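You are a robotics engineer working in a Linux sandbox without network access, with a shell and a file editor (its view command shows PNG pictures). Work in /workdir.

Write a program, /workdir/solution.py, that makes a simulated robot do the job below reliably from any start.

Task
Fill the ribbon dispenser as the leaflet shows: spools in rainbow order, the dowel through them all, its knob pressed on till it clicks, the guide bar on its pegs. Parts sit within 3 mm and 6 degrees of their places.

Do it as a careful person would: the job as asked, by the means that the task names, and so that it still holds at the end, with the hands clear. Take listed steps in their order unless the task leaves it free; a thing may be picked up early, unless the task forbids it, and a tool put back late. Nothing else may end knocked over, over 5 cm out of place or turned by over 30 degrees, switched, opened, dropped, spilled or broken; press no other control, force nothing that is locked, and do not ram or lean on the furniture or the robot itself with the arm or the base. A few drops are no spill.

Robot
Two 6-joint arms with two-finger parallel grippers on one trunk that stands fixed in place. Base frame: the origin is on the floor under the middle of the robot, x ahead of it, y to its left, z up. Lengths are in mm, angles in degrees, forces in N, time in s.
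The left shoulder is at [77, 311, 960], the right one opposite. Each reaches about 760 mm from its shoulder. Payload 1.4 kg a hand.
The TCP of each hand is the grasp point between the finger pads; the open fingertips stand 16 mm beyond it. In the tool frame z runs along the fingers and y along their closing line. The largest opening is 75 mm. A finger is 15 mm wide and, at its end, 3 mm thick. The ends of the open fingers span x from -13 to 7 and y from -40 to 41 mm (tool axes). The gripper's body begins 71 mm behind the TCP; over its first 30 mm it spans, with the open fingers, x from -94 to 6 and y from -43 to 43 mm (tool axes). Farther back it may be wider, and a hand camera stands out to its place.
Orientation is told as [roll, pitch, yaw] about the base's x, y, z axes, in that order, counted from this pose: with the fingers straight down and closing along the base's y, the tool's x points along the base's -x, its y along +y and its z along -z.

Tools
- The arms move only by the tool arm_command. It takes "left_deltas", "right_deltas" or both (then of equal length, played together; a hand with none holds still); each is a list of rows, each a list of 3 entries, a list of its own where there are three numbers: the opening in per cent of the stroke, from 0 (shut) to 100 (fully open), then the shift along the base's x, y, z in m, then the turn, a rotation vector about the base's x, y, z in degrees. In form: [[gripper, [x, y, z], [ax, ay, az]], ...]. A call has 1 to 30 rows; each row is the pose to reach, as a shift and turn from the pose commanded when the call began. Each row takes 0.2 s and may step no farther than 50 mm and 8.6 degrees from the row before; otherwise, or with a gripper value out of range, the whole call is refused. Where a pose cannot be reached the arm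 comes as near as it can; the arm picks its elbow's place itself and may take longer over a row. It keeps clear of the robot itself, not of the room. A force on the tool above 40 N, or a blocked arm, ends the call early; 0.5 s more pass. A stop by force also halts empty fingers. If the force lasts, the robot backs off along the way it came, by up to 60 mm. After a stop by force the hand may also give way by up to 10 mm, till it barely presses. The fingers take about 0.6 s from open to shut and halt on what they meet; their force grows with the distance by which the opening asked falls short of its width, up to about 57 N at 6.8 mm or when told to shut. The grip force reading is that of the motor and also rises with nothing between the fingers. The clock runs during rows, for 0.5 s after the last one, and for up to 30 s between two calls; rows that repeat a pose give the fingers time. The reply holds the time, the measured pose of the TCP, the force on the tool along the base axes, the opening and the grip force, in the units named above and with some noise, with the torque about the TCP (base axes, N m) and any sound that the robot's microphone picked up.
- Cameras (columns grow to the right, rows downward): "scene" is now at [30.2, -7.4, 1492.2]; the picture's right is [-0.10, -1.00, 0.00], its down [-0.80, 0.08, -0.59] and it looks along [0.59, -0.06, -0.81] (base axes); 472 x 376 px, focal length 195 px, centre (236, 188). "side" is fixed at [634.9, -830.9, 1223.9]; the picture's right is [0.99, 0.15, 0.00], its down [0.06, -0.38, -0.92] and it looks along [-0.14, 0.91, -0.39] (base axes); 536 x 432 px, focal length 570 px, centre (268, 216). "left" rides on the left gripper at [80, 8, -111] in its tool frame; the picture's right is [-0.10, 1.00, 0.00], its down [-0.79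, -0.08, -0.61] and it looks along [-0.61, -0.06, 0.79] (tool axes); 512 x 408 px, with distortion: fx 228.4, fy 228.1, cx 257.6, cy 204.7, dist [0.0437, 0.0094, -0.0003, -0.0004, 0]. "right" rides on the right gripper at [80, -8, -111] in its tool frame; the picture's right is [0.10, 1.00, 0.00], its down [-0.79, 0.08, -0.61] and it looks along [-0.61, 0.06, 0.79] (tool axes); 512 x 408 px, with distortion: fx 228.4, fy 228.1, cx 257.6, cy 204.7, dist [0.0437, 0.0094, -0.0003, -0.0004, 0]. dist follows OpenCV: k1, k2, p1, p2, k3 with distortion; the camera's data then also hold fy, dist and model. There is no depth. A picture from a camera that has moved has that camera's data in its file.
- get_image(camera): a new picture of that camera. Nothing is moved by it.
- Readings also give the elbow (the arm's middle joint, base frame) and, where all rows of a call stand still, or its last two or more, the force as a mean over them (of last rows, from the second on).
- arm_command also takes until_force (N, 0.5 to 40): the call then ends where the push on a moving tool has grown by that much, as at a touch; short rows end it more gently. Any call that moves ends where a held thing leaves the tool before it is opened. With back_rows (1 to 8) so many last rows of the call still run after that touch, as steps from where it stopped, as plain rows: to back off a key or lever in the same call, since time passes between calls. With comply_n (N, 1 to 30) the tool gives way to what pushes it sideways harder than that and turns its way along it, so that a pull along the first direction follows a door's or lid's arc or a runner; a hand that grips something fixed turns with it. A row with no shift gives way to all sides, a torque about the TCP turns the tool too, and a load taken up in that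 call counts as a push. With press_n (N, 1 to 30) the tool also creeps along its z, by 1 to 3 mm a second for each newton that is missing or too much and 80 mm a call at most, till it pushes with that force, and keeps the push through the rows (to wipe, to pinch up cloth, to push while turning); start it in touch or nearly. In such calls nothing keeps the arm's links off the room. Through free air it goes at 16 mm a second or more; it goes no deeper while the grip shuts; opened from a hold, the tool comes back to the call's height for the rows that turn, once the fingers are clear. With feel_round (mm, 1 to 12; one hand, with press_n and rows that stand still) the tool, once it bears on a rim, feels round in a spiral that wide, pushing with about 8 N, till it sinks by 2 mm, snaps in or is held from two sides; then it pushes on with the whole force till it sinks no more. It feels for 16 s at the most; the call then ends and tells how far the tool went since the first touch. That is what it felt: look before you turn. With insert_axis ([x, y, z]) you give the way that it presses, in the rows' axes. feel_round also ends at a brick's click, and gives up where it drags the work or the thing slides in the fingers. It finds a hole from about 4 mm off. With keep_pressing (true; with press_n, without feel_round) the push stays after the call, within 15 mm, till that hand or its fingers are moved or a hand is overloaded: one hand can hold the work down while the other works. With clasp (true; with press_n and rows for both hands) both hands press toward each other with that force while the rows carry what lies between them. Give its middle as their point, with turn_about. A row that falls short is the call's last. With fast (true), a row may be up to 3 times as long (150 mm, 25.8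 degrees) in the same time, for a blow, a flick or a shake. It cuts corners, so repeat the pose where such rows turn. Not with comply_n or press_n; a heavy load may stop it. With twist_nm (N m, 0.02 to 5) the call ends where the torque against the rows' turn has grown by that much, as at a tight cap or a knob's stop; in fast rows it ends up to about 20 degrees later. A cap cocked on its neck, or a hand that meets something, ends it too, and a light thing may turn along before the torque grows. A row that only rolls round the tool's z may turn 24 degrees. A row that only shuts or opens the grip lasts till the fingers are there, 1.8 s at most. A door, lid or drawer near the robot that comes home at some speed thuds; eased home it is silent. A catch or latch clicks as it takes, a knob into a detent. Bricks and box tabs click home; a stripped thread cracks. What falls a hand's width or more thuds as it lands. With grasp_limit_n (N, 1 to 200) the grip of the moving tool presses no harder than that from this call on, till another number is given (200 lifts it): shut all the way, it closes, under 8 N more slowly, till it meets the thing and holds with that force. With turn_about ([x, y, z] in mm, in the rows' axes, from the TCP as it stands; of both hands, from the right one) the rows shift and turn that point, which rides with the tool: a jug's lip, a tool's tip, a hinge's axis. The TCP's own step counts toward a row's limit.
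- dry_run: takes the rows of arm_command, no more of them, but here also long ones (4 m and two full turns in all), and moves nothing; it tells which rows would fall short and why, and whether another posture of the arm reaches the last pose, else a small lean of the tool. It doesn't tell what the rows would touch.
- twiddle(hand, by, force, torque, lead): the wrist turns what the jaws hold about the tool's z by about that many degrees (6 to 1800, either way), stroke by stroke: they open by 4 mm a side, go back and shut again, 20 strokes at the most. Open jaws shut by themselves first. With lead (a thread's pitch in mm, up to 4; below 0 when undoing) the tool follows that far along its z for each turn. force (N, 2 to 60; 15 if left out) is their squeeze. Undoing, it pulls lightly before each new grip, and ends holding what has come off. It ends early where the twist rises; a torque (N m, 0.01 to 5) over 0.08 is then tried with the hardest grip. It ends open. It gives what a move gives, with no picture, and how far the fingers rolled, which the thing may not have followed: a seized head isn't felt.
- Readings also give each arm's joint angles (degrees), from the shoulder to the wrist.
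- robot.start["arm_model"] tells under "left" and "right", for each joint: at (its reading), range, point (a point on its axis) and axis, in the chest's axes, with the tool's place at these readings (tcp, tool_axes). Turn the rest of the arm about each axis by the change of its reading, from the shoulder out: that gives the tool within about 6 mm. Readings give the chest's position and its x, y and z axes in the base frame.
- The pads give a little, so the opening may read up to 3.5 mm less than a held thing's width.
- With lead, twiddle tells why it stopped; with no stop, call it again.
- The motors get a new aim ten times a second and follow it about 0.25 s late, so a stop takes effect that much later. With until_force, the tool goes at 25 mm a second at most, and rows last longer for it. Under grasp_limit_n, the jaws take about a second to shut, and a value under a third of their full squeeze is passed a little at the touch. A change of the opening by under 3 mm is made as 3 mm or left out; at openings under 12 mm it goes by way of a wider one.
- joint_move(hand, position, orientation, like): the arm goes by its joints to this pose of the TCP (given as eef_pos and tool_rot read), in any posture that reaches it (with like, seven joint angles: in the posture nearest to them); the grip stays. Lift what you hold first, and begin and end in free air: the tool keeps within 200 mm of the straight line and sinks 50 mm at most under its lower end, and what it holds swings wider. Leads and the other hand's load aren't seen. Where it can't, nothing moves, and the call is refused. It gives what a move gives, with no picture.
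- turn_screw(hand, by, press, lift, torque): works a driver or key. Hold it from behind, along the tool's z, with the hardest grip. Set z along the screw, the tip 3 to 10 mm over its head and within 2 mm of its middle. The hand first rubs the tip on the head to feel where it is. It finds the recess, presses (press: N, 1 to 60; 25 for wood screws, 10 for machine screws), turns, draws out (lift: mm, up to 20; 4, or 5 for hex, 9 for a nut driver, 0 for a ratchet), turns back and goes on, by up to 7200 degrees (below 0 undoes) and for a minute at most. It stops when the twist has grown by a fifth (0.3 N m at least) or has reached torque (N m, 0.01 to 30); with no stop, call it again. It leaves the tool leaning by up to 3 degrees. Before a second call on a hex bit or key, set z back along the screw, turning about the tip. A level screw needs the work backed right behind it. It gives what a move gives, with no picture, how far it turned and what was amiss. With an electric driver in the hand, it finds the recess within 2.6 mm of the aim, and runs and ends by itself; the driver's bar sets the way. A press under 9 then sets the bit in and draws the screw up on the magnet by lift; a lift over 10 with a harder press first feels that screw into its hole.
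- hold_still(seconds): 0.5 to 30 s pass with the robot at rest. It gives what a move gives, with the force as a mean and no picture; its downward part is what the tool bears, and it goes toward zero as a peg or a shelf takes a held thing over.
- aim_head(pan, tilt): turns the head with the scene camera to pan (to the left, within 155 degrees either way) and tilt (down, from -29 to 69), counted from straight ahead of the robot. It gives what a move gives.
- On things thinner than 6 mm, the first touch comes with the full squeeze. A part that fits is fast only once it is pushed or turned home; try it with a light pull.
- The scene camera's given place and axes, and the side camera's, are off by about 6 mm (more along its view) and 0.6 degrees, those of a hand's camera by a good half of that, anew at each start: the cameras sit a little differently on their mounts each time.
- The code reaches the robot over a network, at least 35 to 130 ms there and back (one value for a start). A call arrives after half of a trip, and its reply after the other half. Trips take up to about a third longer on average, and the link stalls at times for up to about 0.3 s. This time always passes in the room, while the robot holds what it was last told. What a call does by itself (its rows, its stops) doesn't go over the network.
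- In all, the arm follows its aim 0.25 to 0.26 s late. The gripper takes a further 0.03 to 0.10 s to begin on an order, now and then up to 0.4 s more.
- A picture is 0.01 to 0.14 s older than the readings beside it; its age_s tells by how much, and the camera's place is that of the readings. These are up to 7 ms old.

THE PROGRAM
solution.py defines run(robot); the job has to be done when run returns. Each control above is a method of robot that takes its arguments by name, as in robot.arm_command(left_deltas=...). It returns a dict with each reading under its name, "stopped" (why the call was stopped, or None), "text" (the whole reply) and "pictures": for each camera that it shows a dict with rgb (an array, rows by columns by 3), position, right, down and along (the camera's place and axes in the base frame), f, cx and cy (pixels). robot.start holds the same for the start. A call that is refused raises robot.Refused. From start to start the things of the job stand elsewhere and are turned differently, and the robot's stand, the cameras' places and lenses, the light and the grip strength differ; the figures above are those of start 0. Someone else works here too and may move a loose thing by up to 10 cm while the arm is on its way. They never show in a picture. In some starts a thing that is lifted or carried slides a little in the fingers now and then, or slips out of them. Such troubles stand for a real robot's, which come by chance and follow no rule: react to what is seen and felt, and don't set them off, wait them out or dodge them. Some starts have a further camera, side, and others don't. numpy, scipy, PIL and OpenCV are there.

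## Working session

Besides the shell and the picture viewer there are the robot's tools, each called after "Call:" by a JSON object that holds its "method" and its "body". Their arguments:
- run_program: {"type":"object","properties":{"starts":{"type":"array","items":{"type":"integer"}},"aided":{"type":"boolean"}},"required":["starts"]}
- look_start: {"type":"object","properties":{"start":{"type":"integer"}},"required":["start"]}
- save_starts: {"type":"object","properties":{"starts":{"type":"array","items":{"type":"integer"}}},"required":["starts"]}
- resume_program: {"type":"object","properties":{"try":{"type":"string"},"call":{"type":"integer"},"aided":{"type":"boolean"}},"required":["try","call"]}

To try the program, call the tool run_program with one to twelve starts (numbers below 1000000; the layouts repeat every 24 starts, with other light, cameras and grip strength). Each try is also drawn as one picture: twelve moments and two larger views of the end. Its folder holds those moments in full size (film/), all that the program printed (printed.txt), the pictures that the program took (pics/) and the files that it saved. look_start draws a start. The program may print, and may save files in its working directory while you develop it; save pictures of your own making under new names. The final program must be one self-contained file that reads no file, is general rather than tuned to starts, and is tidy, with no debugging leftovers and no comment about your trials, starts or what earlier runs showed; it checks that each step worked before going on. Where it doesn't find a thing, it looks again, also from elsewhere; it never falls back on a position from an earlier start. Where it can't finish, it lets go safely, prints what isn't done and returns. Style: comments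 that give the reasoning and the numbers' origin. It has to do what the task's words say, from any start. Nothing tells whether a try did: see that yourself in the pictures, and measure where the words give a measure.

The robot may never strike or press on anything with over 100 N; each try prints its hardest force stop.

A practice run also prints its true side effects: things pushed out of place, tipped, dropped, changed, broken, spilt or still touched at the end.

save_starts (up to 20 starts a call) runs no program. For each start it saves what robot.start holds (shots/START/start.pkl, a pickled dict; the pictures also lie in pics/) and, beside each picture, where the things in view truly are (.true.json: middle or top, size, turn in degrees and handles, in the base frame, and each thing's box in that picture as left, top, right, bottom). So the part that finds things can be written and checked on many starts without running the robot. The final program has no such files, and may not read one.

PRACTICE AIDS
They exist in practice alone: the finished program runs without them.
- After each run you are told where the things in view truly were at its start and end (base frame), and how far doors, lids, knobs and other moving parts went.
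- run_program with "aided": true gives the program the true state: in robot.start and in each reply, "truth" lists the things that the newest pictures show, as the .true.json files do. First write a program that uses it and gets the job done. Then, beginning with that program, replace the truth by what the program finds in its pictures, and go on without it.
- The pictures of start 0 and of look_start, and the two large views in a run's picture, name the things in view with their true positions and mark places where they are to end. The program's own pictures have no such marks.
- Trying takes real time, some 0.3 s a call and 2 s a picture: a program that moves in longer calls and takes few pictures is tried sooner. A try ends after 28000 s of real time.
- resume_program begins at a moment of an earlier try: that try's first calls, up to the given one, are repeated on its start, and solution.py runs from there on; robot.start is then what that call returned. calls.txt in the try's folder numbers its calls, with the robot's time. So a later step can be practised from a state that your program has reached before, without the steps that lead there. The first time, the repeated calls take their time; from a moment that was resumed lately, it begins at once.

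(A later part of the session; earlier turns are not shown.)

```bash
cd /workdir && cat s/f_room.py s/g_grasps.py
```

```text
# ----------------------------------------------------------------------------------------- room

ARM_RADIUS = 45.0
# The robot keeps clear of itself by a coarser model. It refuses rows that bring the arms' middle lines within
# 130 mm, such a line within some 75 of a finger and 114 of a camera, or the grippers within some 35.
ARM_BERTH = 65.0
MARGINS = {'platform': 5, 'left': 35, 'right': 35}
# An idle hand waits in front of its own shoulder, well above the table.
PARKED = {hand: joints_at(hand, moved(FINGERS_DOWN, [230, 335 * side, 1020])) for hand, side in SIDE.items()}


def arm_balls(hand, q):
    """Balls along the upper arm and along the forearm, which starts 60 mm beside the elbow."""
    moves, levels = links(hand, q), [(1, 20, (80, 145, 210, 264)), (2, -40, (285, 360, 435, 509)), (3, -40, [583])]
    return np.stack([apply(moves[..., link, :, :], FOOT[hand] + [x, 0, z]) for link, x, heights in levels for z in heights], -2)


def paced(hand, path, mm=38.0, degrees=7.0):
    """Rows along a finely sampled path, evenly fast but for a soft start and end. Near the stretch the shoulder and
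    elbow turn far for a short way, and from 4 degrees a row they set the arm swinging by a centimetre and more."""
    poses = tool_at(hand, path)
    steps = np.max([norm(np.diff(poses[:, :3, 3], axis=0)) / mm, norm(turn_of(inv(poses[:-1]) @ poses[1:])) / degrees,
                    np.abs(np.diff(path[:, 1:3], axis=0)).max(1) / max(mm / 6, 2.4)], 0)
    along = np.r_[0, np.cumsum(steps + 1e-9)]
    count = int(np.ceil(along[-1] + 2)) if along[-1] > 1 else 1
    pace = np.minimum(np.minimum(np.arange(count) + 1, count - np.arange(count)), 3)
    return np.transpose([np.interp(along[-1] * np.cumsum(pace) / pace.sum(), along, joint) for joint in path.T])


class Room:
    """What the hands may not touch, and ways around it."""

    def __init__(self, world):
        self.world = world
        # The room's walls, the leaflet and other people's things have no model. The arms keep to the convex
        # space around what is surely free: where the hands began, the robot's platform, the space in front
        # of it well above the table, and the space around the parts.
        began = [apply(world.tool(hand), gripper_balls(STROKE)[:, :3]) for hand in SIDE]
        front = [(x, y, z) for x, z in ((-90, TABLE_Z), (480, TABLE_Z + 190)) for y in (-380, 380)]
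        self.free, self.walls, self.admitted = np.vstack([*began, front]), None, {}
        self.ground = np.zeros((0, 2))  # where parts have stood; the table between them is known to be there
        self.widen(PLATFORM.corners, 0, 0)

    def widen(self, points, low=50, high=80):
        """The space widens upward, as the leaflet leans back; but a wall may stand 90 mm from a part."""
        ring = turns(Z, range(0, 360, 45))[:, :3, 0]
        more = [(points[:, None] + low * ring - 20 * Z).reshape(-1, 3), (points[:, None] + high * ring + 70 * Z).reshape(-1, 3)]
        corners = np.vstack([self.free, *more])
        hull = ConvexHull(np.vstack([corners, corners * [1, 1, 0] + 2000 * Z]))
        self.free, self.walls = hull.points[hull.vertices], np.unique(hull.equations.round(4), axis=0)

    def supposing(self, name, state):
        """This room with an arm at other readings, or with a part at another pose on the table."""
        room = copy.copy(self)
        room.world, room.admitted = self.world.fork(), dict(self.admitted)
        if name in SIDE:
            room.world.q[name] = state
        else:
            room.world.put(name, 'table', state, spread(1, 1))
            room.admit(name)
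        return room

    def admit(self, name):
        """There is room around a part, and for the dowel and the knob to come at the cradle's ends."""
        T, corners = self.world.pose(name), SHAPES[name].corners
        if norm(T[:3, 3] - self.admitted.get(name, 0)) > 15:
            self.admitted[name] = T[:3, 3]
            box = list(itertools.product(*zip(corners.min(0), corners.max(0))))
            self.widen(apply(T, box + [(340, 11, 37), (200, 50, 37), (-230, 50, 37)] * (name == 'cradle')))
            self.ground = np.vstack([self.ground, apply(T, box)[:, :2]])

    def inland(self, points):
        """How far points lie within the known part of the table."""
        borders = ConvexHull(self.ground).equations
        return -(points[..., :2] @ borders[:, :2].T + borders[:, 2]).max(-1)

    def spacing(self, name, T, ignore=()):
        """How far a part would be from the other things on the table, at each of a stack of poses."""
        points, own = apply(T, SHAPES[name].skin[::2]), (name, *SIDE, *ignore)
        return np.min([shape.distance(apply(inv(place), points), 80).min(-1) for key, (shape, place) in self.world.scene().items()
                       if key not in own and self.world.carrier(key) not in own], 0)

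    def balls(self, hand, T, opening, load):
        """Centres and radii that cover a gripper and its load, given as (name, pose in the tool's frame)."""
        balls = gripper_balls(opening)
        if load:
            corners = apply(load[1], SHAPES[load[0]].skin)
            balls = np.vstack([balls, np.c_[corners, np.zeros(len(corners))]])
        return apply(T, balls[:, :3]), balls[:, 3]

    def held(self, hand):
        name = self.world.load(hand)
        return name and (name, self.world.between(hand, name))

    def clearance(self, hand, T, opening, load=None, ignore=(), enough=30.0):
        """The least distance from anything, for each of a stack of tool poses; told up to `enough`."""
        world, other = self.world, OTHER[hand]
        centres, radii = self.balls(hand, T, opening, load)
        outer = np.flatnonzero(radii + (np.arange(len(radii)) % 11 == 0))  # the big balls and a sample of the points
        arm = arm_balls(hand, joints_at(hand, T))
        gaps = [centres[..., 2] - radii - TABLE_Z]
        for middles, radius in ((centres[:, outer], radii[outer]), (arm[:, 3::2], ARM_RADIUS)):
            gaps.append(20 - radius - (middles @ self.walls[:, :3].T + self.walls[:, 3]).max(-1))
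        low, high = (centres - radii[:, None]).min(1) - enough, (centres + radii[:, None]).max(1) + enough
        for name, (shape, place) in world.scene().items():
            corners = apply(place, shape.corners)
            margin = MARGINS.get(name, 0)
            near = ((low < corners.max(0) + margin) & (high > corners.min(0) - margin)).all(1)
            if near.any() and name not in (hand, *ignore) and world.carrier(name) not in (hand, *ignore):
                gaps.append(np.full((len(T), 1), enough))
                gap = shape.distance(apply(inv(place), centres[near]), enough + radii + margin) - radii
                gaps[-1][near, 0] = gap.min(1) - margin
        # Where an arm reaches across, its elbow comes down to the edge of the platform.
        gaps.append(PLATFORM.distance(arm, enough + ARM_BERTH) - ARM_BERTH)
        if other not in ignore:
            theirs, sizes = self.balls(other, world.tool(other), world.opening[other], None)
            gaps += [norm(arm - centre) - 1.5 * size - 75 for i, (centre, size) in enumerate(zip(theirs, sizes)) if size or i % 11 == 0]
            for centre in arm_balls(other, world.q[other]):
                gaps += [norm(centres[:, outer] - centre) - 1.5 * radii[outer] - 75, norm(arm - centre) - 2 * ARM_BERTH]
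        return np.minimum(np.min([gap.min(-1) for gap in gaps], 0), enough)

    def clearance_at(self, hand, q, ignore=()):
        return self.clearance(hand, self.world.tool(hand, q=q), self.world.opening[hand], self.held(hand), ignore)

    def route(self, hand, goal):
        """A path to the readings `goal`: straight in the joints, or by way of higher places, or of such that
        a random search finds."""
        world, start = self.world, self.world.q[hand]
        ends = self.clearance_at(hand, np.array([start, goal]))

        def raised(q, by):
            T = world.tool(hand, q=q)
            return np.clip(world.readings_for(hand, moved(T, by * Z + unit(FOOT[hand] - T[:3, 3]) * [by / 3, by / 3, 0])), LOW, HIGH)

        def rated(first, last, via=None):
            stops = np.array([start, first, (first + last) / 2 if via is None else via, last, goal])
            path = np.vstack([np.linspace(a, b, int(np.abs(b - a).max() / 2) + 2) for a, b in zip(stops, stops[1:])])
            # A path needs 20 mm of room, but near its ends no more than they have.
            places = tool_at(hand, path)[:, :3, 3]
            need = np.minimum(20, np.min([ends[i] - 2 + 0.3 * norm(places - places[i]) for i in (0, -1)], 0))
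            lack = np.maximum(need - self.clearance_at(hand, path), 0)
            return lack.max() + 0.05 * lack.sum(), lack.max(), stops, path

        best = rated(start, goal)
        lifts = [(30, 30), (70, 0), (0, 70), (70, 70), (140, 140), (30, 30), (100, 100)]
        for i in range(150):
            if best[1] <= i / 25:
                break
            if i < len(lifts):
                trial = rated(raised(start, lifts[i][0]), raised(goal, lifts[i][1]), PARKED[hand] if i > 4 else None)
            else:
                change = world.random.normal(0, world.random.choice([4, 10, 25]), (3, 6)) * (world.random.random((3, 1)) < 0.6)
                trial = rated(*np.clip(best[2][[1, 3, 2]] + change, LOW, HIGH))
            best = min(best, trial, key=lambda rating: rating[0])
        if best[1] > 12:
            raise Failed(f'the {hand} hand has no free way')
        return paced(hand, best[3])

    def views(self, hand, target, near, far):
        """Postures in which the target stands in the part of the picture that the fingers leave clear."""
        world, count = self.world, 12000
        aside = world.random.uniform([-0.5, -0.35, 1], [-0.1, 0.35, 1], (count, 3))
        sight = LENS[hand][:3, 3] + unit(aside) * world.random.uniform(near, far, (count, 1))
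        T = pose(Rotation.random(count, world.random).as_matrix(), target) @ shift(-sight)
        T = T[(T[:, 2, 2] < 0.1) & (leeway(joints_at(hand, T)) > 3)]
        q = world.readings_for(hand, T)
        return q[leeway(q) > 3][:500]


# --------------------------------------------------------------------------------------- grasps

def product(*stacks):
    """All products of one pose from each stack."""
    return functools.reduce(lambda a, b: (a[:, None] @ b).reshape(-1, 4, 4), (np.reshape(stack, (-1, 4, 4)) for stack in stacks))


class Grasps:
    """Ways to hold a part that is so wide between the pads: tool poses in its frame, each with a cost."""

    def __init__(self, width, poses, costs):
        self.width, self.poses, self.costs = width, poses, costs


def pinches(width, places, leans, pads, cost=0.0):
    """Closing along y on these places, leaning toward x, with these spots (x, z) of the pads.
    A grip near the fingertips costs, as it leaves less room for a slip."""
    poses = product(shift(places), turns(Y, leans), FLIPS, FINGERS_DOWN, shift([(-x, 0, -z) for x, z in pads]))
    return Grasps(width, poses, cost + np.resize([0.06 * max(z - 7, 0) for _, z in pads], len(poses)))


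PRESS = 20.0  # N; the knob clicks at 15 to 17
FLIPS, SPINS = turns(Z, [0, 180]), turns(X, np.arange(0, 360, 7.5))
# The turns that leave a part's look and fit unchanged, in its own frame.
SYMMETRY = {'spool': product(SPINS, FLIPS), 'dowel': SPINS, 'knob': SPINS, 'bar': FLIPS}
# A spool is taken across its diameter and near the fingertips, where they are narrower than it is.
# The dowel is taken by its head or its shaft. The knob is best taken from behind; the first of its
# grasps are those that the table leaves room for while it stands upright.
GRASPS = {'spool': [pinches(54, [(0, 0, 0)], range(0, 61, 10), [(-2, 7), (-5, 7), (-2, 10), (-5, 10)])],
          'dowel': [pinches(22, [(2, 0, 0), (5, 0, 0)], range(-60, 61, 10), [(-3, 7), (-3, 10)]),
                    pinches(10, [(x, 0, 0) for x in (-62, -85, -110)], range(-45, 46, 15), [(-3, 8), (-3, 11)], 0.2)],
          'knob': [pinches(22, [(-3, 0, 0)], [-90, -80, -70, -60, -52.5, -50, -47.5, -45], [(-3, 8)]),
                   pinches(22, [(-3, 0, 0)], [-42.5, -40, -35, -30], [(-3, 8)], 0.05),
                   pinches(22, [(0, 0, 0)], range(-15, 76, 15), [(-3, 8)], 0.5)],
          'bar': [pinches(16, [(x, 0, 3) for x in (0, 20, 40)], range(-50, 51, 5), [(-3, 9)])]}
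LIFT = [(shift(12 * Z), [])]  # out of its bed
DETOUR = 3.0  # the cost of a grasp after which the part has to be put down and taken anew
BERTH = Shape().box('white', (-150, 150), (-55, 55), (0, 70))  # the cradle with fingers at both ends of the dowel


class Planner:
    """Rates ways to take and to set down a part. A rating of 1 is at ease, and 0 only just possible."""

    def __init__(self, room):
        self.room, self.world = room, room.world

    def rate(self, hand, T, stages, ignore, ease=0, push=0 * Z):
        """T holds the candidates. A stage is a motion in the base frame, a way back along the fingers,
        the opening, and what may be touched. At T the hand may have to push with some force."""
        shape, T = T.shape[:-2], T.reshape(-1, 4, 4)
        q = joints_at(hand, T)
        effort = torques(hand, links(hand, q), T[:, :3, 3], push) / STIFFNESS
        left = np.flatnonzero((T[:, 2, 2] < 0.3) & (leeway(q) > -8))
        rating = np.zeros(len(T))
        if len(left):
            rating[left] = np.minimum(1, (leeway(self.world.readings_for(hand, T[left]) + effort[left]) - 2 + ease) / 10)
            left = left[rating[left] > 0]
        for motion, back, opening, touched in stages:
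            if not len(left):
                break
            poses = motion @ T[left] @ shift(-back * Z)
            rating[left] = np.minimum(rating[left], (leeway(self.world.readings_for(hand, poses)) - 2 + ease) / 10)
            poses, left = poses[rating[left] > 0], left[rating[left] > 0]
            if len(left):
                gap = self.room.clearance(hand, poses, min(opening, STROKE), None, (*touched, *ignore), 6.0)
                rating[left] = np.minimum(rating[left], (gap - 0.8 + ease) / 5)
                left = left[rating[left] > 0]
        # Of about equally easy poses, the one nearest to upright is best, or the one that a push bends least.
        cost = 0.03 * norm(effort) if push.any() else 0.3 * (1 + T[:, 2, 2])
        return np.where(rating > 0, np.sqrt(np.abs(rating)) - cost, -np.inf).reshape(shape)

    def takings(self, hand, name, grasps, ignore, then=LIFT, push=0 * Z, ease=0):
        """For each grasp its best rating, and the tool's pose in the part's frame for that.
        `then` holds the motions that follow, each with what else may be touched."""
        turned, width = SYMMETRY[kind(name)] @ grasps.poses[:, None], grasps.width
        stages = [(np.eye(4), back, width + 6, []) for back in (0, 20, 50)]
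        stages += [(motion, 0, width, [name, *touched]) for motion, touched in [(np.eye(4), []), *then]]
        ratings = self.rate(hand, self.world.pose(name) @ turned, stages, ignore, ease, push)
        return ratings.max(1), turned[np.arange(len(turned)), ratings.argmax(1)]

    @staticmethod
    def leaving(name, width, coming):
        """The stages of bringing a part by way of some offsets, and of letting it go."""
        return ([(np.eye(4), back, width + 5, [name]) for back in (0, 20, 45)] +
                [(shift(by), 0, width, [name]) for by in (0 * Z, *coming)])

    def settings(self, hand, name, grasps, ignore, ease=0, turning=0):
        """For each grasp its best rating, and for that the part's pose in the cradle's frame when it is let go.
        `turning` is the cost of each degree by which the hand would have to turn."""
        cradle, seats, costs = self.world.pose('cradle'), HOMES[name] @ SYMMETRY[kind(name)], 0
        if name in RAINBOW:  # where the lower finger would meet the cradle, a spool may be let go a little early
            seats, costs = product(shift(np.outer([1, 5, 9], Z)), seats), np.repeat([0, 0.15, 0.3], len(seats))
        T = cradle @ seats @ grasps.poses[:, None]
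        coming = [(-40, 0, 25), (-26, 0, 0)] if name == 'knob' else [(0, 0, 20), (0, 0, 60)]
        if name == 'dowel':
            short = self.shortfall(grasps)
            T, costs = moved(T, (short[:, None] * cradle[:3, 0])[:, None]), 0.5 * (short > 0)[:, None]
            coming = [(225 - short.min(), 0, up) for up in (40, 0)]
        stages = self.leaving(name, grasps.width, coming @ cradle[:3, :3].T)
        ratings = self.rate(hand, T, stages, ignore, ease, PRESS * cradle[:3, 0] * (name == 'knob')) - costs
        if turning:
            ratings -= turning * norm(turn_of(inv(self.world.tool(hand)) @ T))
        return ratings.max(1), seats[ratings.argmax(1)]

    @staticmethod
    def shortfall(grasps):
        """How far from home the dowel is when the fingers that hold it come within 4 mm of the end plate."""
        balls = gripper_balls(grasps.width)
        points = apply(grasps.poses, balls[:, :3])
        ahead = np.where(norm(points[..., 1:]) - balls[:, 3] < 34, balls[:, 3] - points[..., 0], -np.inf)
        return np.maximum(0, ahead.max(1) - 10 + 4)

    def present_grasp(self, hand):
        """The pads give, so the opening reads 1.2 mm less than the width of what they hold."""
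        return Grasps(round(self.world.opening[hand] + 1.2), self.world.between(self.world.load(hand), hand)[None], 0)

    def best_grasp(self, name, putters, ease=0):
        """The rating, hand, width and tool pose for taking a part that one of the putters is to put in."""
        options = []
        for hand, grasps in itertools.product(SIDE, GRASPS[kind(name)]):
            takings, poses = self.takings(hand, name, grasps, [OTHER[hand]], ease=ease)
            ratings = takings - DETOUR
            if hand in putters and takings.max() > -np.inf:
                ratings = np.maximum(ratings, np.minimum(takings, self.settings(hand, name, grasps, [OTHER[hand]])[0]))
            ratings = ratings - grasps.costs
            options.append((ratings.max(), hand, grasps.width, poses[ratings.argmax()]))
        return max(options, key=lambda option: option[0])

    def spots(self, name, berths):
        """Places where a part can lie for a while, with their costs: the empty beds, and the table between
        the parts. They keep off the cradle, also at the poses `berths` that it is going to take."""
        room, random, corners = self.room, self.world.random, SHAPES[name].corners
        beds = np.reshape([T for bed, T in self.world.beds.items() if kind(bed) == kind(name)], (-1, 4, 4))
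        places = [beds[room.spacing(name, beds, [bed + ' bed' for bed in BEDS]) > 8]]
        costs = [np.zeros(len(places[0]))]
        for lie, (rotation, *_) in list(enumerate(LIES[kind(name)]))[name in BEDS:]:
            rest = turn(rotation, (TABLE_Z - apply(turn(rotation), corners)[:, 2].min()) * Z)
            where = np.c_[random.uniform(room.ground.min(0), room.ground.max(0), (4000, 2)), np.zeros(4000)]
            T = turn(random.uniform(0, 360, (4000, 1)) * Z, where) @ rest
            T = T[room.inland(apply(T, corners)).min(1) > -15][:900 if name in ('bar', 'dowel') else 300]
            gap = np.min([room.spacing(name, T), *(8 + BERTH.distance(apply(inv(berth) @ T, SHAPES[name].skin[::4])).min(1) for berth in berths)], 0)
            places.append(T[gap > 8])
            costs.append(0.1 + 0.2 * lie + np.maximum(30 - gap[gap > 8], 0) ** 2 / 900)
        return np.vstack(places), np.concatenate(costs)

    def resting_place(self, hand, putters, berths):
        """Where a hand can put its load down so that it can best be taken again."""
        name, grasp = self.world.load(hand), self.present_grasp(hand)
        places, costs = self.spots(name, [self.world.pose('cradle'), *berths])
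        places = places[:, None] @ SYMMETRY[kind(name)]
        ratings = self.rate(hand, places @ grasp.poses[0], self.leaving(name, grasp.width, [40 * Z]), [OTHER[hand]], 1)
        places, ratings = places[np.arange(len(places)), ratings.argmax(1)], np.minimum(ratings.max(1), 0.8)
        best, value, order = None, -np.inf, np.argsort(costs - ratings + self.world.random.uniform(0, 0.15, len(costs)))
        for i in [*order[:6], *self.world.random.permutation(order[ratings[order] > -np.inf])[:14]]:
            if ratings[i] - costs[i] > value + 0.5:
                again = Planner(self.room.supposing(name, places[i])).best_grasp(name, putters)[0]
                best, value = max((best, value), (places[i], min(ratings[i], max(again, -2 * DETOUR)) - costs[i]), key=lambda pair: pair[1])
        if best is None:
            raise Failed(f'no place to put the {name} down')
        return best

    def pressing(self):
        """The hand that is to press the knob on, and the cradle's pose at which the other can hold against it.

        Where an arm can't reach, or would bend too far, the cradle is swung about a point on the dowel's line.
        That pulls the dowel's head only sideways, so the dowel stays in."""
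        cradle = self.world.pose('cradle')
        swings = [(0, cradle)]
        for pivot, degrees in itertools.product((-400, -200, -100, 0, 200, 400), range(-55, 56, 10)):
            T = cradle @ turn(degrees * Z, [pivot, BORE[1], 0]) @ shift([-pivot, -BORE[1], 0])
            way = arc(cradle, T, 8)
            if self.room.inland(T[:3, 3]) > 5 and self.room.spacing('cradle', way, ['bar']).min() > 10:
                swings.append((0.06 + 0.0006 * (norm((T - cradle)[:3, 3]) + abs(degrees)) + 0.08 * self.bar_in_way(way), T))
        best = -np.inf, None, None
        for cost, T in sorted(swings, key=lambda swing: swing[0]):
            if best[0] >= 0.23 - cost:  # a rating of 0.23 is ample: the joints then give by 130 mm at most
                break
            planner, ignore = Planner(self.room.supposing('cradle', T)), ['bar'] if cost else []
            for hand in SIDE:
                rating = planner.takings(OTHER[hand], 'dowel', GRASPS['dowel'][0], [hand, *ignore], [], -PRESS * T[:3, 0])[0].max()
                if rating - cost > best[0]:
                    rating = min(rating, 0.23, planner.settings(hand, 'knob', GRASPS['knob'][0], [OTHER[hand], *ignore])[0].max())
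                    best = max(best, (rating - cost, hand, T), key=lambda option: option[0])
        if not best[1]:
            raise Failed('the hands can not reach both ends of the dowel')
        return best[1:]

    def bar_in_way(self, way):
        """Whether the cradle would come within 12 mm of the loose bar on a way."""
        world = self.world
        return world.knows('bar') and SHAPES['cradle'].distance(apply(inv(way) @ world.pose('bar'), SHAPES['bar'].skin)).min() < 12
```

```bash
cd /workdir && cat s/h_hands.py
```

```text
# ---------------------------------------------------------------------------------------- hands

# Places on the table within the arms' reach, for keeping track of a search.
SPOTS = np.array([(x, y, TABLE_Z + 20.0) for x in range(120, 800, 30) for y in range(-600, 900, 30)])


# The way out of the cradle for each kind of part, and how far along it the part is free.
EXITS = {'spool': (Z, 58), 'dowel': (X, 202), 'knob': (-X, 15), 'bar': (Z, 13)}


def course(start, legs):
    """Rows on straight legs. A leg is its number of rows and the values at its end."""
    ends = [np.array(end, float) for _, end in [(0, start), *legs]]
    return np.concatenate([np.linspace(a, b, rows + 1)[1:] for (rows, _), a, b in zip(legs, ends, ends[1:])])


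def row(by=0 * Z, spin=0 * Z, push=0 * Z):
    return np.hstack([by, spin, push])


class Hands:
    """Moving, looking, gripping and letting go."""

    def __init__(self, robot):
        self.rig = Rig(robot)
        self.world = self.rig.world
        self.room = Room(self.world)
        self.planner = Planner(self.room)
        self.unseen = np.ones(len(SPOTS))
        self.seen = set()  # the parts that the last picture showed

    # Moving.

    def check_grips(self):
        for hand in SIDE:
            if (load := self.world.load(hand)) and self.world.opening[hand] < 3:
                self.world.lose(load)
                raise Failed(f'the {load} slipped out of the {hand} hand')

    def go(self, hand, path, give=7.0):
        """Follows a path. The arm yields some 5 mm for each newton, so if it comes to rest
        more than `give` mm short, it has met something."""
        give += 12 * (self.rig.adrift[hand] == 3)
        for rows in (path, path[-1:]):
            stopped = self.rig.follow(hand, rows)
            self.check_grips()
            if stopped:
                raise Failed(f'the {hand} hand was stopped ({stopped})')
            short = norm((tool_at(hand, path[-1]) - tool_at(hand, self.world.q[hand]))[:3, 3])
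            if short < give:
                return
        self.rig.relax(hand)
        raise Failed(f'the {hand} hand was held up {short:.0f} mm short')

    def path_through(self, hand, poses):
        """The readings for poses that begin at the present one. The joints' slack follows their way."""
        way = self.world.way[hand]
        last = self.rig.ways(hand, self.world.readings_for(hand, poses, way))[-1]
        path = self.world.readings_for(hand, poses, np.linspace(way, last, len(poses)))
        if leeway(path).min() < min(leeway(path[0]), 0) - 1:
            raise Failed(f'the {hand} hand is at the end of its reach')
        return path

    def slide(self, hand, T, step=12.0, give=7.0):
        """Straight to a pose, by so many mm a row."""
        self.go(hand, paced(hand, self.path_through(hand, line(self.world.tool(hand), T, 12)), step, step / 3), give)

    def engagement(self, hand):
        """How deep the hand's load is in the cradle, on the dowel or on the pegs; 0 if it is free."""
        name = self.world.load(hand)
        if not name:
            return 0
        (axis, free), off = EXITS[kind(name)], (self.world.between('cradle', name) - HOMES[name])[:3, 3]
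        return max(free - off @ axis, 0) if norm(np.cross(off, axis)) < 20 else 0

    def free_hands(self):
        return [hand for hand in SIDE if not self.engagement(hand)]

    def withdraw(self, hand):
        """Takes the load back the way it came."""
        world, depth = self.world, self.engagement(hand)
        if depth:
            axis = world.pose('cradle')[:3, :3] @ EXITS[kind(world.load(hand))][0]
            self.slide(hand, moved(world.tool(hand), (depth + 10) * axis), 6, 15)

    def travel(self, hand, q):
        if np.abs(q - self.world.q[hand]).max() > 1.5:
            self.withdraw(hand)
            self.go(hand, self.room.route(hand, q), 12)

    def come(self, hand, T):
        """To a pose, by whatever way is free."""
        q = self.world.readings_for(hand, T)
        if leeway(q) < -1:
            raise Failed(f'the {hand} hand is at the end of its reach')
        self.travel(hand, q)

    def park(self, hand):
        self.travel(hand, PARKED[hand])

    def trim(self, hand, T, points, within):
        """Brings points of the tool's frame to where the pose T puts them, to within so many mm.
        Where a shake makes it worse, the hand touches something."""
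        world, bias, before = self.world, 0, np.inf
        for _ in range(5):
            off = norm(apply(world.tool(hand), points) - apply(T, points)).max()
            if off < within or off > max(before, 2 * within):
                return
            q = world.readings_for(hand, T)
            self.rig.shake(hand, q + bias)
            bias, before = np.clip(bias + 0.5 * (q - world.q[hand]), -0.3, 0.3), off

    def feel(self, hand, zero, point, rows):
        """Moves the load in touch with the work. A row is a shift from the tool's pose `zero`, a turn about a point
        of the load, and that point's push, all in the cradle's axes. A hand that holds the dowel pushes against it."""
        world, other, axes = self.world, OTHER[hand], self.world.pose('cradle')[:3, :3]
        point, rows = apply(world.between(hand, world.load(hand)), point), rows[[*range(len(rows)), -1]]
        frame, forces = pose(axes, apply(zero, point)), rows[:, 6:] @ axes.T
        pushes = {hand: (self.path_through(hand, frame @ twist(rows[:, :6]) @ inv(frame) @ zero), point, forces)}
        if world.load(other) == 'dowel':
            pushes[other] = np.tile(world.q[other], (len(rows), 1)), world.between(other, 'dowel')[:3, 3], -forces
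        self.rig.press(pushes)
        self.check_grips()

    def feel_through(self, hand, zero, point, legs):
        """The same on straight legs from where the hand is."""
        here = (self.world.tool(hand) - zero)[:3, 3] @ self.world.pose('cradle')[:3, :3]
        self.feel(hand, zero, point, course(row(here), legs))

    def rub(self, hand, touching, point, push, stroke, asides):
        """Draws a point of the load to and fro over a hole under a light push, each stroke so many mm aside.
        At the tool's pose `touching` it would just enter."""
        side = unit(np.cross(push, stroke))
        ends = [end * (-1) ** i * stroke + aside * side for i, aside in enumerate(asides) for end in (-1, 1)]
        self.feel_through(hand, touching, point, [(count, row(end, push=push)) for count, end in zip([4, 6, 1, 6, 1, 6], ends)] + [(3, row(push=push))])

    def hook(self, hand, touching, point, push, drag):
        """Puts the load's hole over a pin that it fits closely. Tilted, the hole's rim is drawn onto the pin,
        catches there and centres itself from up to 3 mm aside; then the load is set straight.
        The friction on the pin is about as great as the push, and has to be pulled against."""
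        world, ahead = self.world, unit(push)
        frame = pose(world.pose('cradle')[:3, :3], apply(touching @ world.between(hand, world.load(hand)), point))
        tilts = np.outer([15, 12, 9, 6], np.cross(ahead, drag))
        room = leeway(world.readings_for(hand, frame @ turn(tilts, -4 * ahead) @ inv(frame) @ touching))
        tilt = tilts[np.argmax(np.minimum(room, 2))]
        poised, landed, caught = row(-4 * ahead - 3.5 * drag, tilt), row(-3.5 * drag, tilt, push), row(ahead + 4 * drag, tilt, push + drag)
        straight = row(2 * ahead + 2 * drag, push=1.25 * push + 0.3 * drag)
        self.feel_through(hand, touching, point, [(5, poised), (4, landed), (1, landed), (9, caught), (2, caught), (7, straight)])

    # Looking.

    def study(self, picture, wanted=()):
        world = self.world
        self.seen = seen = world.study(picture, wanted)
        if sum(world.carrier(name) == 'cradle' for name in seen) > 2:  # the spools in it tell where it is
            seen.add('cradle')
            world.misses['cradle'] = 0
        if 'cradle' in seen and world.carrier('dowel') == 'cradle':  # and it tells where the hidden dowel is
            seen.add('dowel')
        for name in seen:
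            if world.carrier(name) == 'table':
                self.room.admit(name)
        spots = apply(inv(world.camera(picture.hand)), SPOTS)
        self.unseen *= 1 - 0.7 * (picture.sees(spots) & (norm(spots) < 550))
        return seen

    def look(self, hand, *wanted):
        """Takes a picture, and tells whether it shows all that is wanted."""
        return set(wanted) <= self.study(self.rig.picture(hand), wanted)

    def in_view(self, hand, q, points):
        """For each posture and point: is the point in the clear part of the picture, and how far is it?"""
        sights = apply(inv(self.world.tool(hand, q=q)), points) - LENS[hand][:3, 3]
        slopes = sights[..., :2] / np.maximum(sights[..., 2:], 1)
        return (slopes[..., 0] < 0) & (slopes[..., 0] > -0.62) & (np.abs(slopes[..., 1]) < 0.9), norm(sights)

    def search(self, names):
        """Looks over the table till the parts are found: first around where they were, or near the others."""
        world = self.world
        self.unseen[:] = np.maximum(self.unseen, 0.5 * any(name in world.parts for name in names))
        for turn_ in range(16):
            missing = [name for name in names if not world.knows(name)]
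            if not missing:
                return
            lost = [name for name in missing if name in world.parts]
            hints = [world.pose(name)[:2, 3] for name in lost or world.parts] or [(450, 100)]
            near = np.exp(-0.5 * (norm(SPOTS[:, None, :2] - hints).min(1) / (70 + 15 * turn_ if lost else 170)) ** 2)
            weights, options = self.unseen ** 2 * (near + 0.002), []
            for hand, target in itertools.product(self.free_hands(), world.random.choice(SPOTS, 4, p=weights / weights.sum())):
                q = self.room.views(hand, target, 260, 420)
                q = q[self.room.clearance_at(hand, q) > 25] if len(q) else q
                if len(q):
                    T = world.tool(hand, q=q)
                    clear, far = self.in_view(hand, q, SPOTS)
                    # Steep views part the spools of a row best. The unknown is kept 110 mm below the gripper.
                    steep = np.clip((T[:, 2, 3:] - TABLE_Z + 100) / far - 0.45, 0, 0.35)
                    centres, radii = self.room.balls(hand, T, STROKE, self.room.held(hand))
                    gain = (clear * (far < 520) * steep) @ weights * ((centres[..., 2] - radii).min(1) > TABLE_Z + 110)
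                    gain *= (0.4 if world.load(hand) else 1) / (1 + norm(q - world.q[hand]) / 300)
                    options.append((gain.max(), hand, q[gain.argmax()]))
            gain, hand, q = max(options, key=lambda option: option[0], default=(0, None, None))
            if gain > 0:
                self.travel(hand, q)
                self.look(hand, *(missing if turn_ > 7 else lost))
        missing = [name for name in names if not world.knows(name)]
        if missing:
            raise Failed('not found: ' + ', '.join(missing))

    def viewpoint(self, hand, groups, near, liking, busy=()):
        """The posture with the freest sight of some groups of points, and its worth, to which liking(q, rays)
        adds. It keeps clear of the other arm's coming postures, `busy`."""
        world, other, points = self.world, OTHER[hand], np.vstack(groups)
        rooms = [self.room] + [self.room.supposing(other, posture) for posture in busy]
        scene = {name: entry for name, entry in world.scene().items() if name != hand}

        def best_of(q, count):
            eyes = apply(world.tool(hand, q=q), LENS[hand][:3, 3])
            clear, distance = self.in_view(hand, q, points)
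            for i, point in enumerate(points):
                rays, arm = unit(eyes - point), arm_balls(other, world.q[other]) - point
                reach = np.clip(rays @ arm.T, 0, distance[:, i, None])
                clear[:, i] &= cast(point + 4 * rays.mean(0), rays, scene)[0] > distance[:, i] - 10
                clear[:, i] &= norm(reach[..., None] * rays[:, None] - arm).min(1) > ARM_RADIUS
            shares = [group.mean(1) for group in np.split(clear, np.cumsum([len(group) for group in groups[:-1]], dtype=int), 1)]
            # From under 35 degrees the parts stand against things that have no model, not against the mat.
            rays = unit(points.mean(0) - eyes)
            worth = np.mean(shares, 0) + 0.5 * np.min(shares, 0) - np.abs(distance.mean(1) - near) / 500
            worth += liking(q, rays) - 5 * np.maximum(rays[:, 2] + 0.57, 0) - 0.3 * np.maximum(3 - leeway(q), 0)
            rated = np.full(len(q), -np.inf)  # clearance is slow to reckon, so only for those that may still win
            for some in np.array_split(np.argsort(-worth), len(q) // 60 + 1):
                if worth[some[0]] > rated.max():
                    rated[some] = worth[some] - sum(0.1 * np.maximum(24 - room.clearance_at(hand, q[some]), 0) for room in rooms)
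            order = np.argsort(-rated)[:count]
            return q[order], rated[order]

        q, worth = best_of(np.vstack([world.q[hand], PARKED[hand], self.room.views(hand, points.mean(0), near - 30, near + 170)]), 8)
        for degrees in (8, 4):
            q, worth = best_of(np.vstack([q, q.repeat(40, 0) + world.random.normal(0, degrees, (40 * len(q), 6))]), 5)
        return q[0], worth[0]

    def inspect(self, name, hand=None, like=None, way=0.4 * Z):
        """Looks closely at a part, if possible from a posture like the given one, and along a direction
        whose length tells how much that matters. Returns the hand that saw it, if one did."""
        world, options = self.world, []
        points = np.array([world.pose(name)[:3, 3]]) + (45 * Z if name == 'cradle' else 0)
        for hand in [hand] if hand else self.free_hands():
            near = world.q[hand] if like is None else like
            q, worth = self.viewpoint(hand, [points], 220, lambda q, rays: np.abs(rays @ way) - norm(q - near) / 200)
            options.append((worth - 0.4 * bool(world.load(hand)), hand, q))
        _, hand, q = max(options, key=lambda option: option[0])
        self.travel(hand, q)
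        return self.look(hand, name) and hand

    def examine_knob(self):
        """The knob's outline is much the same however it lies. So it is looked at from above and,
        unless it plainly stands on its hole, from two sides."""
        world, scores = self.world, 0.1 * (np.arange(len(KNOB_LIES)) == 0)
        for way in (Z, X, Y):
            hand = self.inspect('knob', way=4 * way)
            self.confirm('knob', hand)
            worlds, fits = zip(*(world.try_knob(self.rig.pictures[hand], lie) for lie in KNOB_LIES))
            scores = scores + fits
            world.become(worlds[scores.argmax()])
            if scores[0] > scores[1:].max() + 0.2:
                return

    def locate(self, name):
        """Makes sure of a part that was missed: by a closer look, or else by a search."""
        world = self.world
        if world.misses[name] == 1 and world.carrier(name) not in SIDE and not self.inspect(name):
            world.lose(name)
        self.search([name])

    def approach(self, hand, name, goal):
        """To the pose goal(), which depends on a part, and a look at that part. If the arm's errors there are
        still unsure by over 4 mm, it first looks from further off."""
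        world, planned = self.world, goal()
        q = world.readings_for(hand, planned)
        if np.trace(world.doubt(lambda x: inv(world.tool(hand, x, q)) @ world.pose(name, x))) > 4 ** 2:
            self.confirm(name, self.inspect(name, hand, q))
            self.expect(name, planned, goal(), 40, 20)
        self.come(hand, goal())
        self.confirm(name, self.look(hand, name))

    def confirm(self, name, seen):
        if not seen:
            self.world.misses[name] += 1
            raise Failed(f'the {name} was not seen where it was expected')

    @staticmethod
    def expect(name, planned, found, mm, degrees):
        off = twist_of(inv(planned) @ found)
        if norm(off[:3]) > mm or norm(off[3:]) > degrees:
            raise Failed(f'the {name} lies otherwise than planned')

    # Gripping.

    def close_on(self, hand, name, width, grasp):
        """Grips a part; `grasp` is the tool's pose in the part's frame."""
        world, rig = self.world, self.rig

        def goal(back=50):
            return world.pose(name) @ grasp @ shift(-back * Z)

        def gap(opening):
            return self.room.clearance(hand, np.array([goal(back) for back in (0, 20, 50)]), opening, None, [name], 6.0).min()

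        openings = [min(width + extra, STROKE) for extra in (22, 16, 12, 9, 6)]
        rig.grip[hand] = max(openings, key=lambda opening: min(gap(opening), (opening - width) / 2))
        self.approach(hand, name, goal)
        try:
            for back in (22, 0):
                self.expect(name, world.tool(hand), goal(back + 25), 15, 10)
                if gap(width + 6) < -0.5:
                    raise Failed(f'the fingers have no room at the {name}')
                self.slide(hand, goal(back))
                if back:
                    self.look(hand, name)
            self.trim(hand, goal(0), np.zeros((1, 3)), 3)
            if abs(rig.set_grip(hand, 0) - width + 1.5) > 3.5:
                raise Failed(f'the fingers shut to {world.opening[hand]:.0f} mm on the {name}')
        except Failed:
            world.nudge(name, 5, 8)
            self.let_go(hand, rig.grip[hand] or width + 8)
            raise

    def hold(self, hand, name):
        """From now on the part rides on the hand. The pads have centred it and turned it parallel to them."""
        world = self.world
        place = world.between(hand, name)
        if name == 'bar':
            across = np.cross(place[:3, 1], Y) * np.sign(place[1, 1])
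        else:
            across = np.cross(place[:3, 0], place[:3, 0] * [1, 0, 1])
        pinch = apply(place, (inv(place)[:3, 3] @ X) * X)
        place = shift(pinch * [1, 0, 1]) @ turn(np.degrees(across)) @ shift(-pinch) @ place
        lever = np.eye(6)
        lever[:3, 3:] = np.radians(np.cross(np.eye(3), place[:3, 3] - pinch * [1, 0, 1])).T
        world.put(name, hand, world.tool(hand) @ place, along(place, lever @ spread([1.5, 0.3, 1.5], [0.6, 2, 0.6]) @ lever.T))

    def get_clear(self, hand, first):
        """Moves by a short first leg, which frees the hand, and then on by 33 mm: in the same direction
        if there is room and reach for that, else up and aside."""
        world, start = self.world, self.world.tool(hand)
        free = moved(start, first)
        onward = [33 * unit(first), 33 * Z, *(33 * Z + 30 * turns(Z, range(0, 360, 45))[:, :3, 0])]

        def ease(way):
            q = world.readings_for(hand, way[4:])
            return min(self.room.clearance_at(hand, q).min(), leeway(q).min(), 2)

        way = max((np.vstack([line(start, free, 3), line(free, moved(free, by), 8)]) for by in onward), key=ease)
        self.go(hand, paced(hand, self.path_through(hand, way), 12, 4), 9)

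    def take(self, hand, name, width, grasp):
        self.close_on(hand, name, width, grasp)
        self.hold(hand, name)
        self.get_clear(hand, 12 * Z)

    def let_go(self, hand, opening):
        self.rig.set_grip(hand, opening)
        self.get_clear(hand, -15 * self.world.tool(hand)[:3, 2])

    def fetch(self, name, putters):
        """Takes a part, if possible so that one of the putters can put it in. Returns the hand."""
        self.locate(name)
        if name == 'knob':
            self.examine_knob()
        for ease in (0, 2):
            rating, hand, width, grasp = self.planner.best_grasp(name, putters, ease)
            if rating > -np.inf:
                break
        else:
            self.world.misses[name] = 1
            raise Failed(f'no grasp for the {name}')
        self.park(OTHER[hand])
        self.take(hand, name, width, grasp)
        return hand

    def set_down(self, hand, putters=tuple(SIDE), berths=()):
        """Puts the load down for a while."""
        world, name = self.world, self.world.load(hand)
        self.withdraw(hand)
        self.look(hand, name)
        place = self.planner.resting_place(hand, putters, berths)

        def goal(up):
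            return moved(place, up * Z) @ world.between(name, hand)

        if OTHER[hand] in self.free_hands():
            self.park(OTHER[hand])
        self.come(hand, goal(45))
        self.look(hand, name)
        self.slide(hand, goal(12))
        self.slide(hand, goal(-1), 4, 12)
        world.put(name, 'table', moved(world.pose(name), (place - world.pose(name))[2, 3] * Z), along(place, spread([3, 3, 0.5], [1, 1, 4])))
        self.let_go(hand, world.opening[hand] + 8)
        self.confirm(name, self.look(hand, name))

    def lower(self, hand):
        """Where no good place for the load is found, it is let go on whatever lies below it."""
        world, name = self.world, self.world.load(hand)
        if not self.engagement(hand):
            height = apply(world.pose(name), SHAPES[name].corners)[:, 2].min() - TABLE_Z
            with contextlib.suppress(Failed):
                self.slide(hand, moved(world.tool(hand), -height * Z), 8)
        world.lose(name)
        self.let_go(hand, world.opening[hand] + 8)
```

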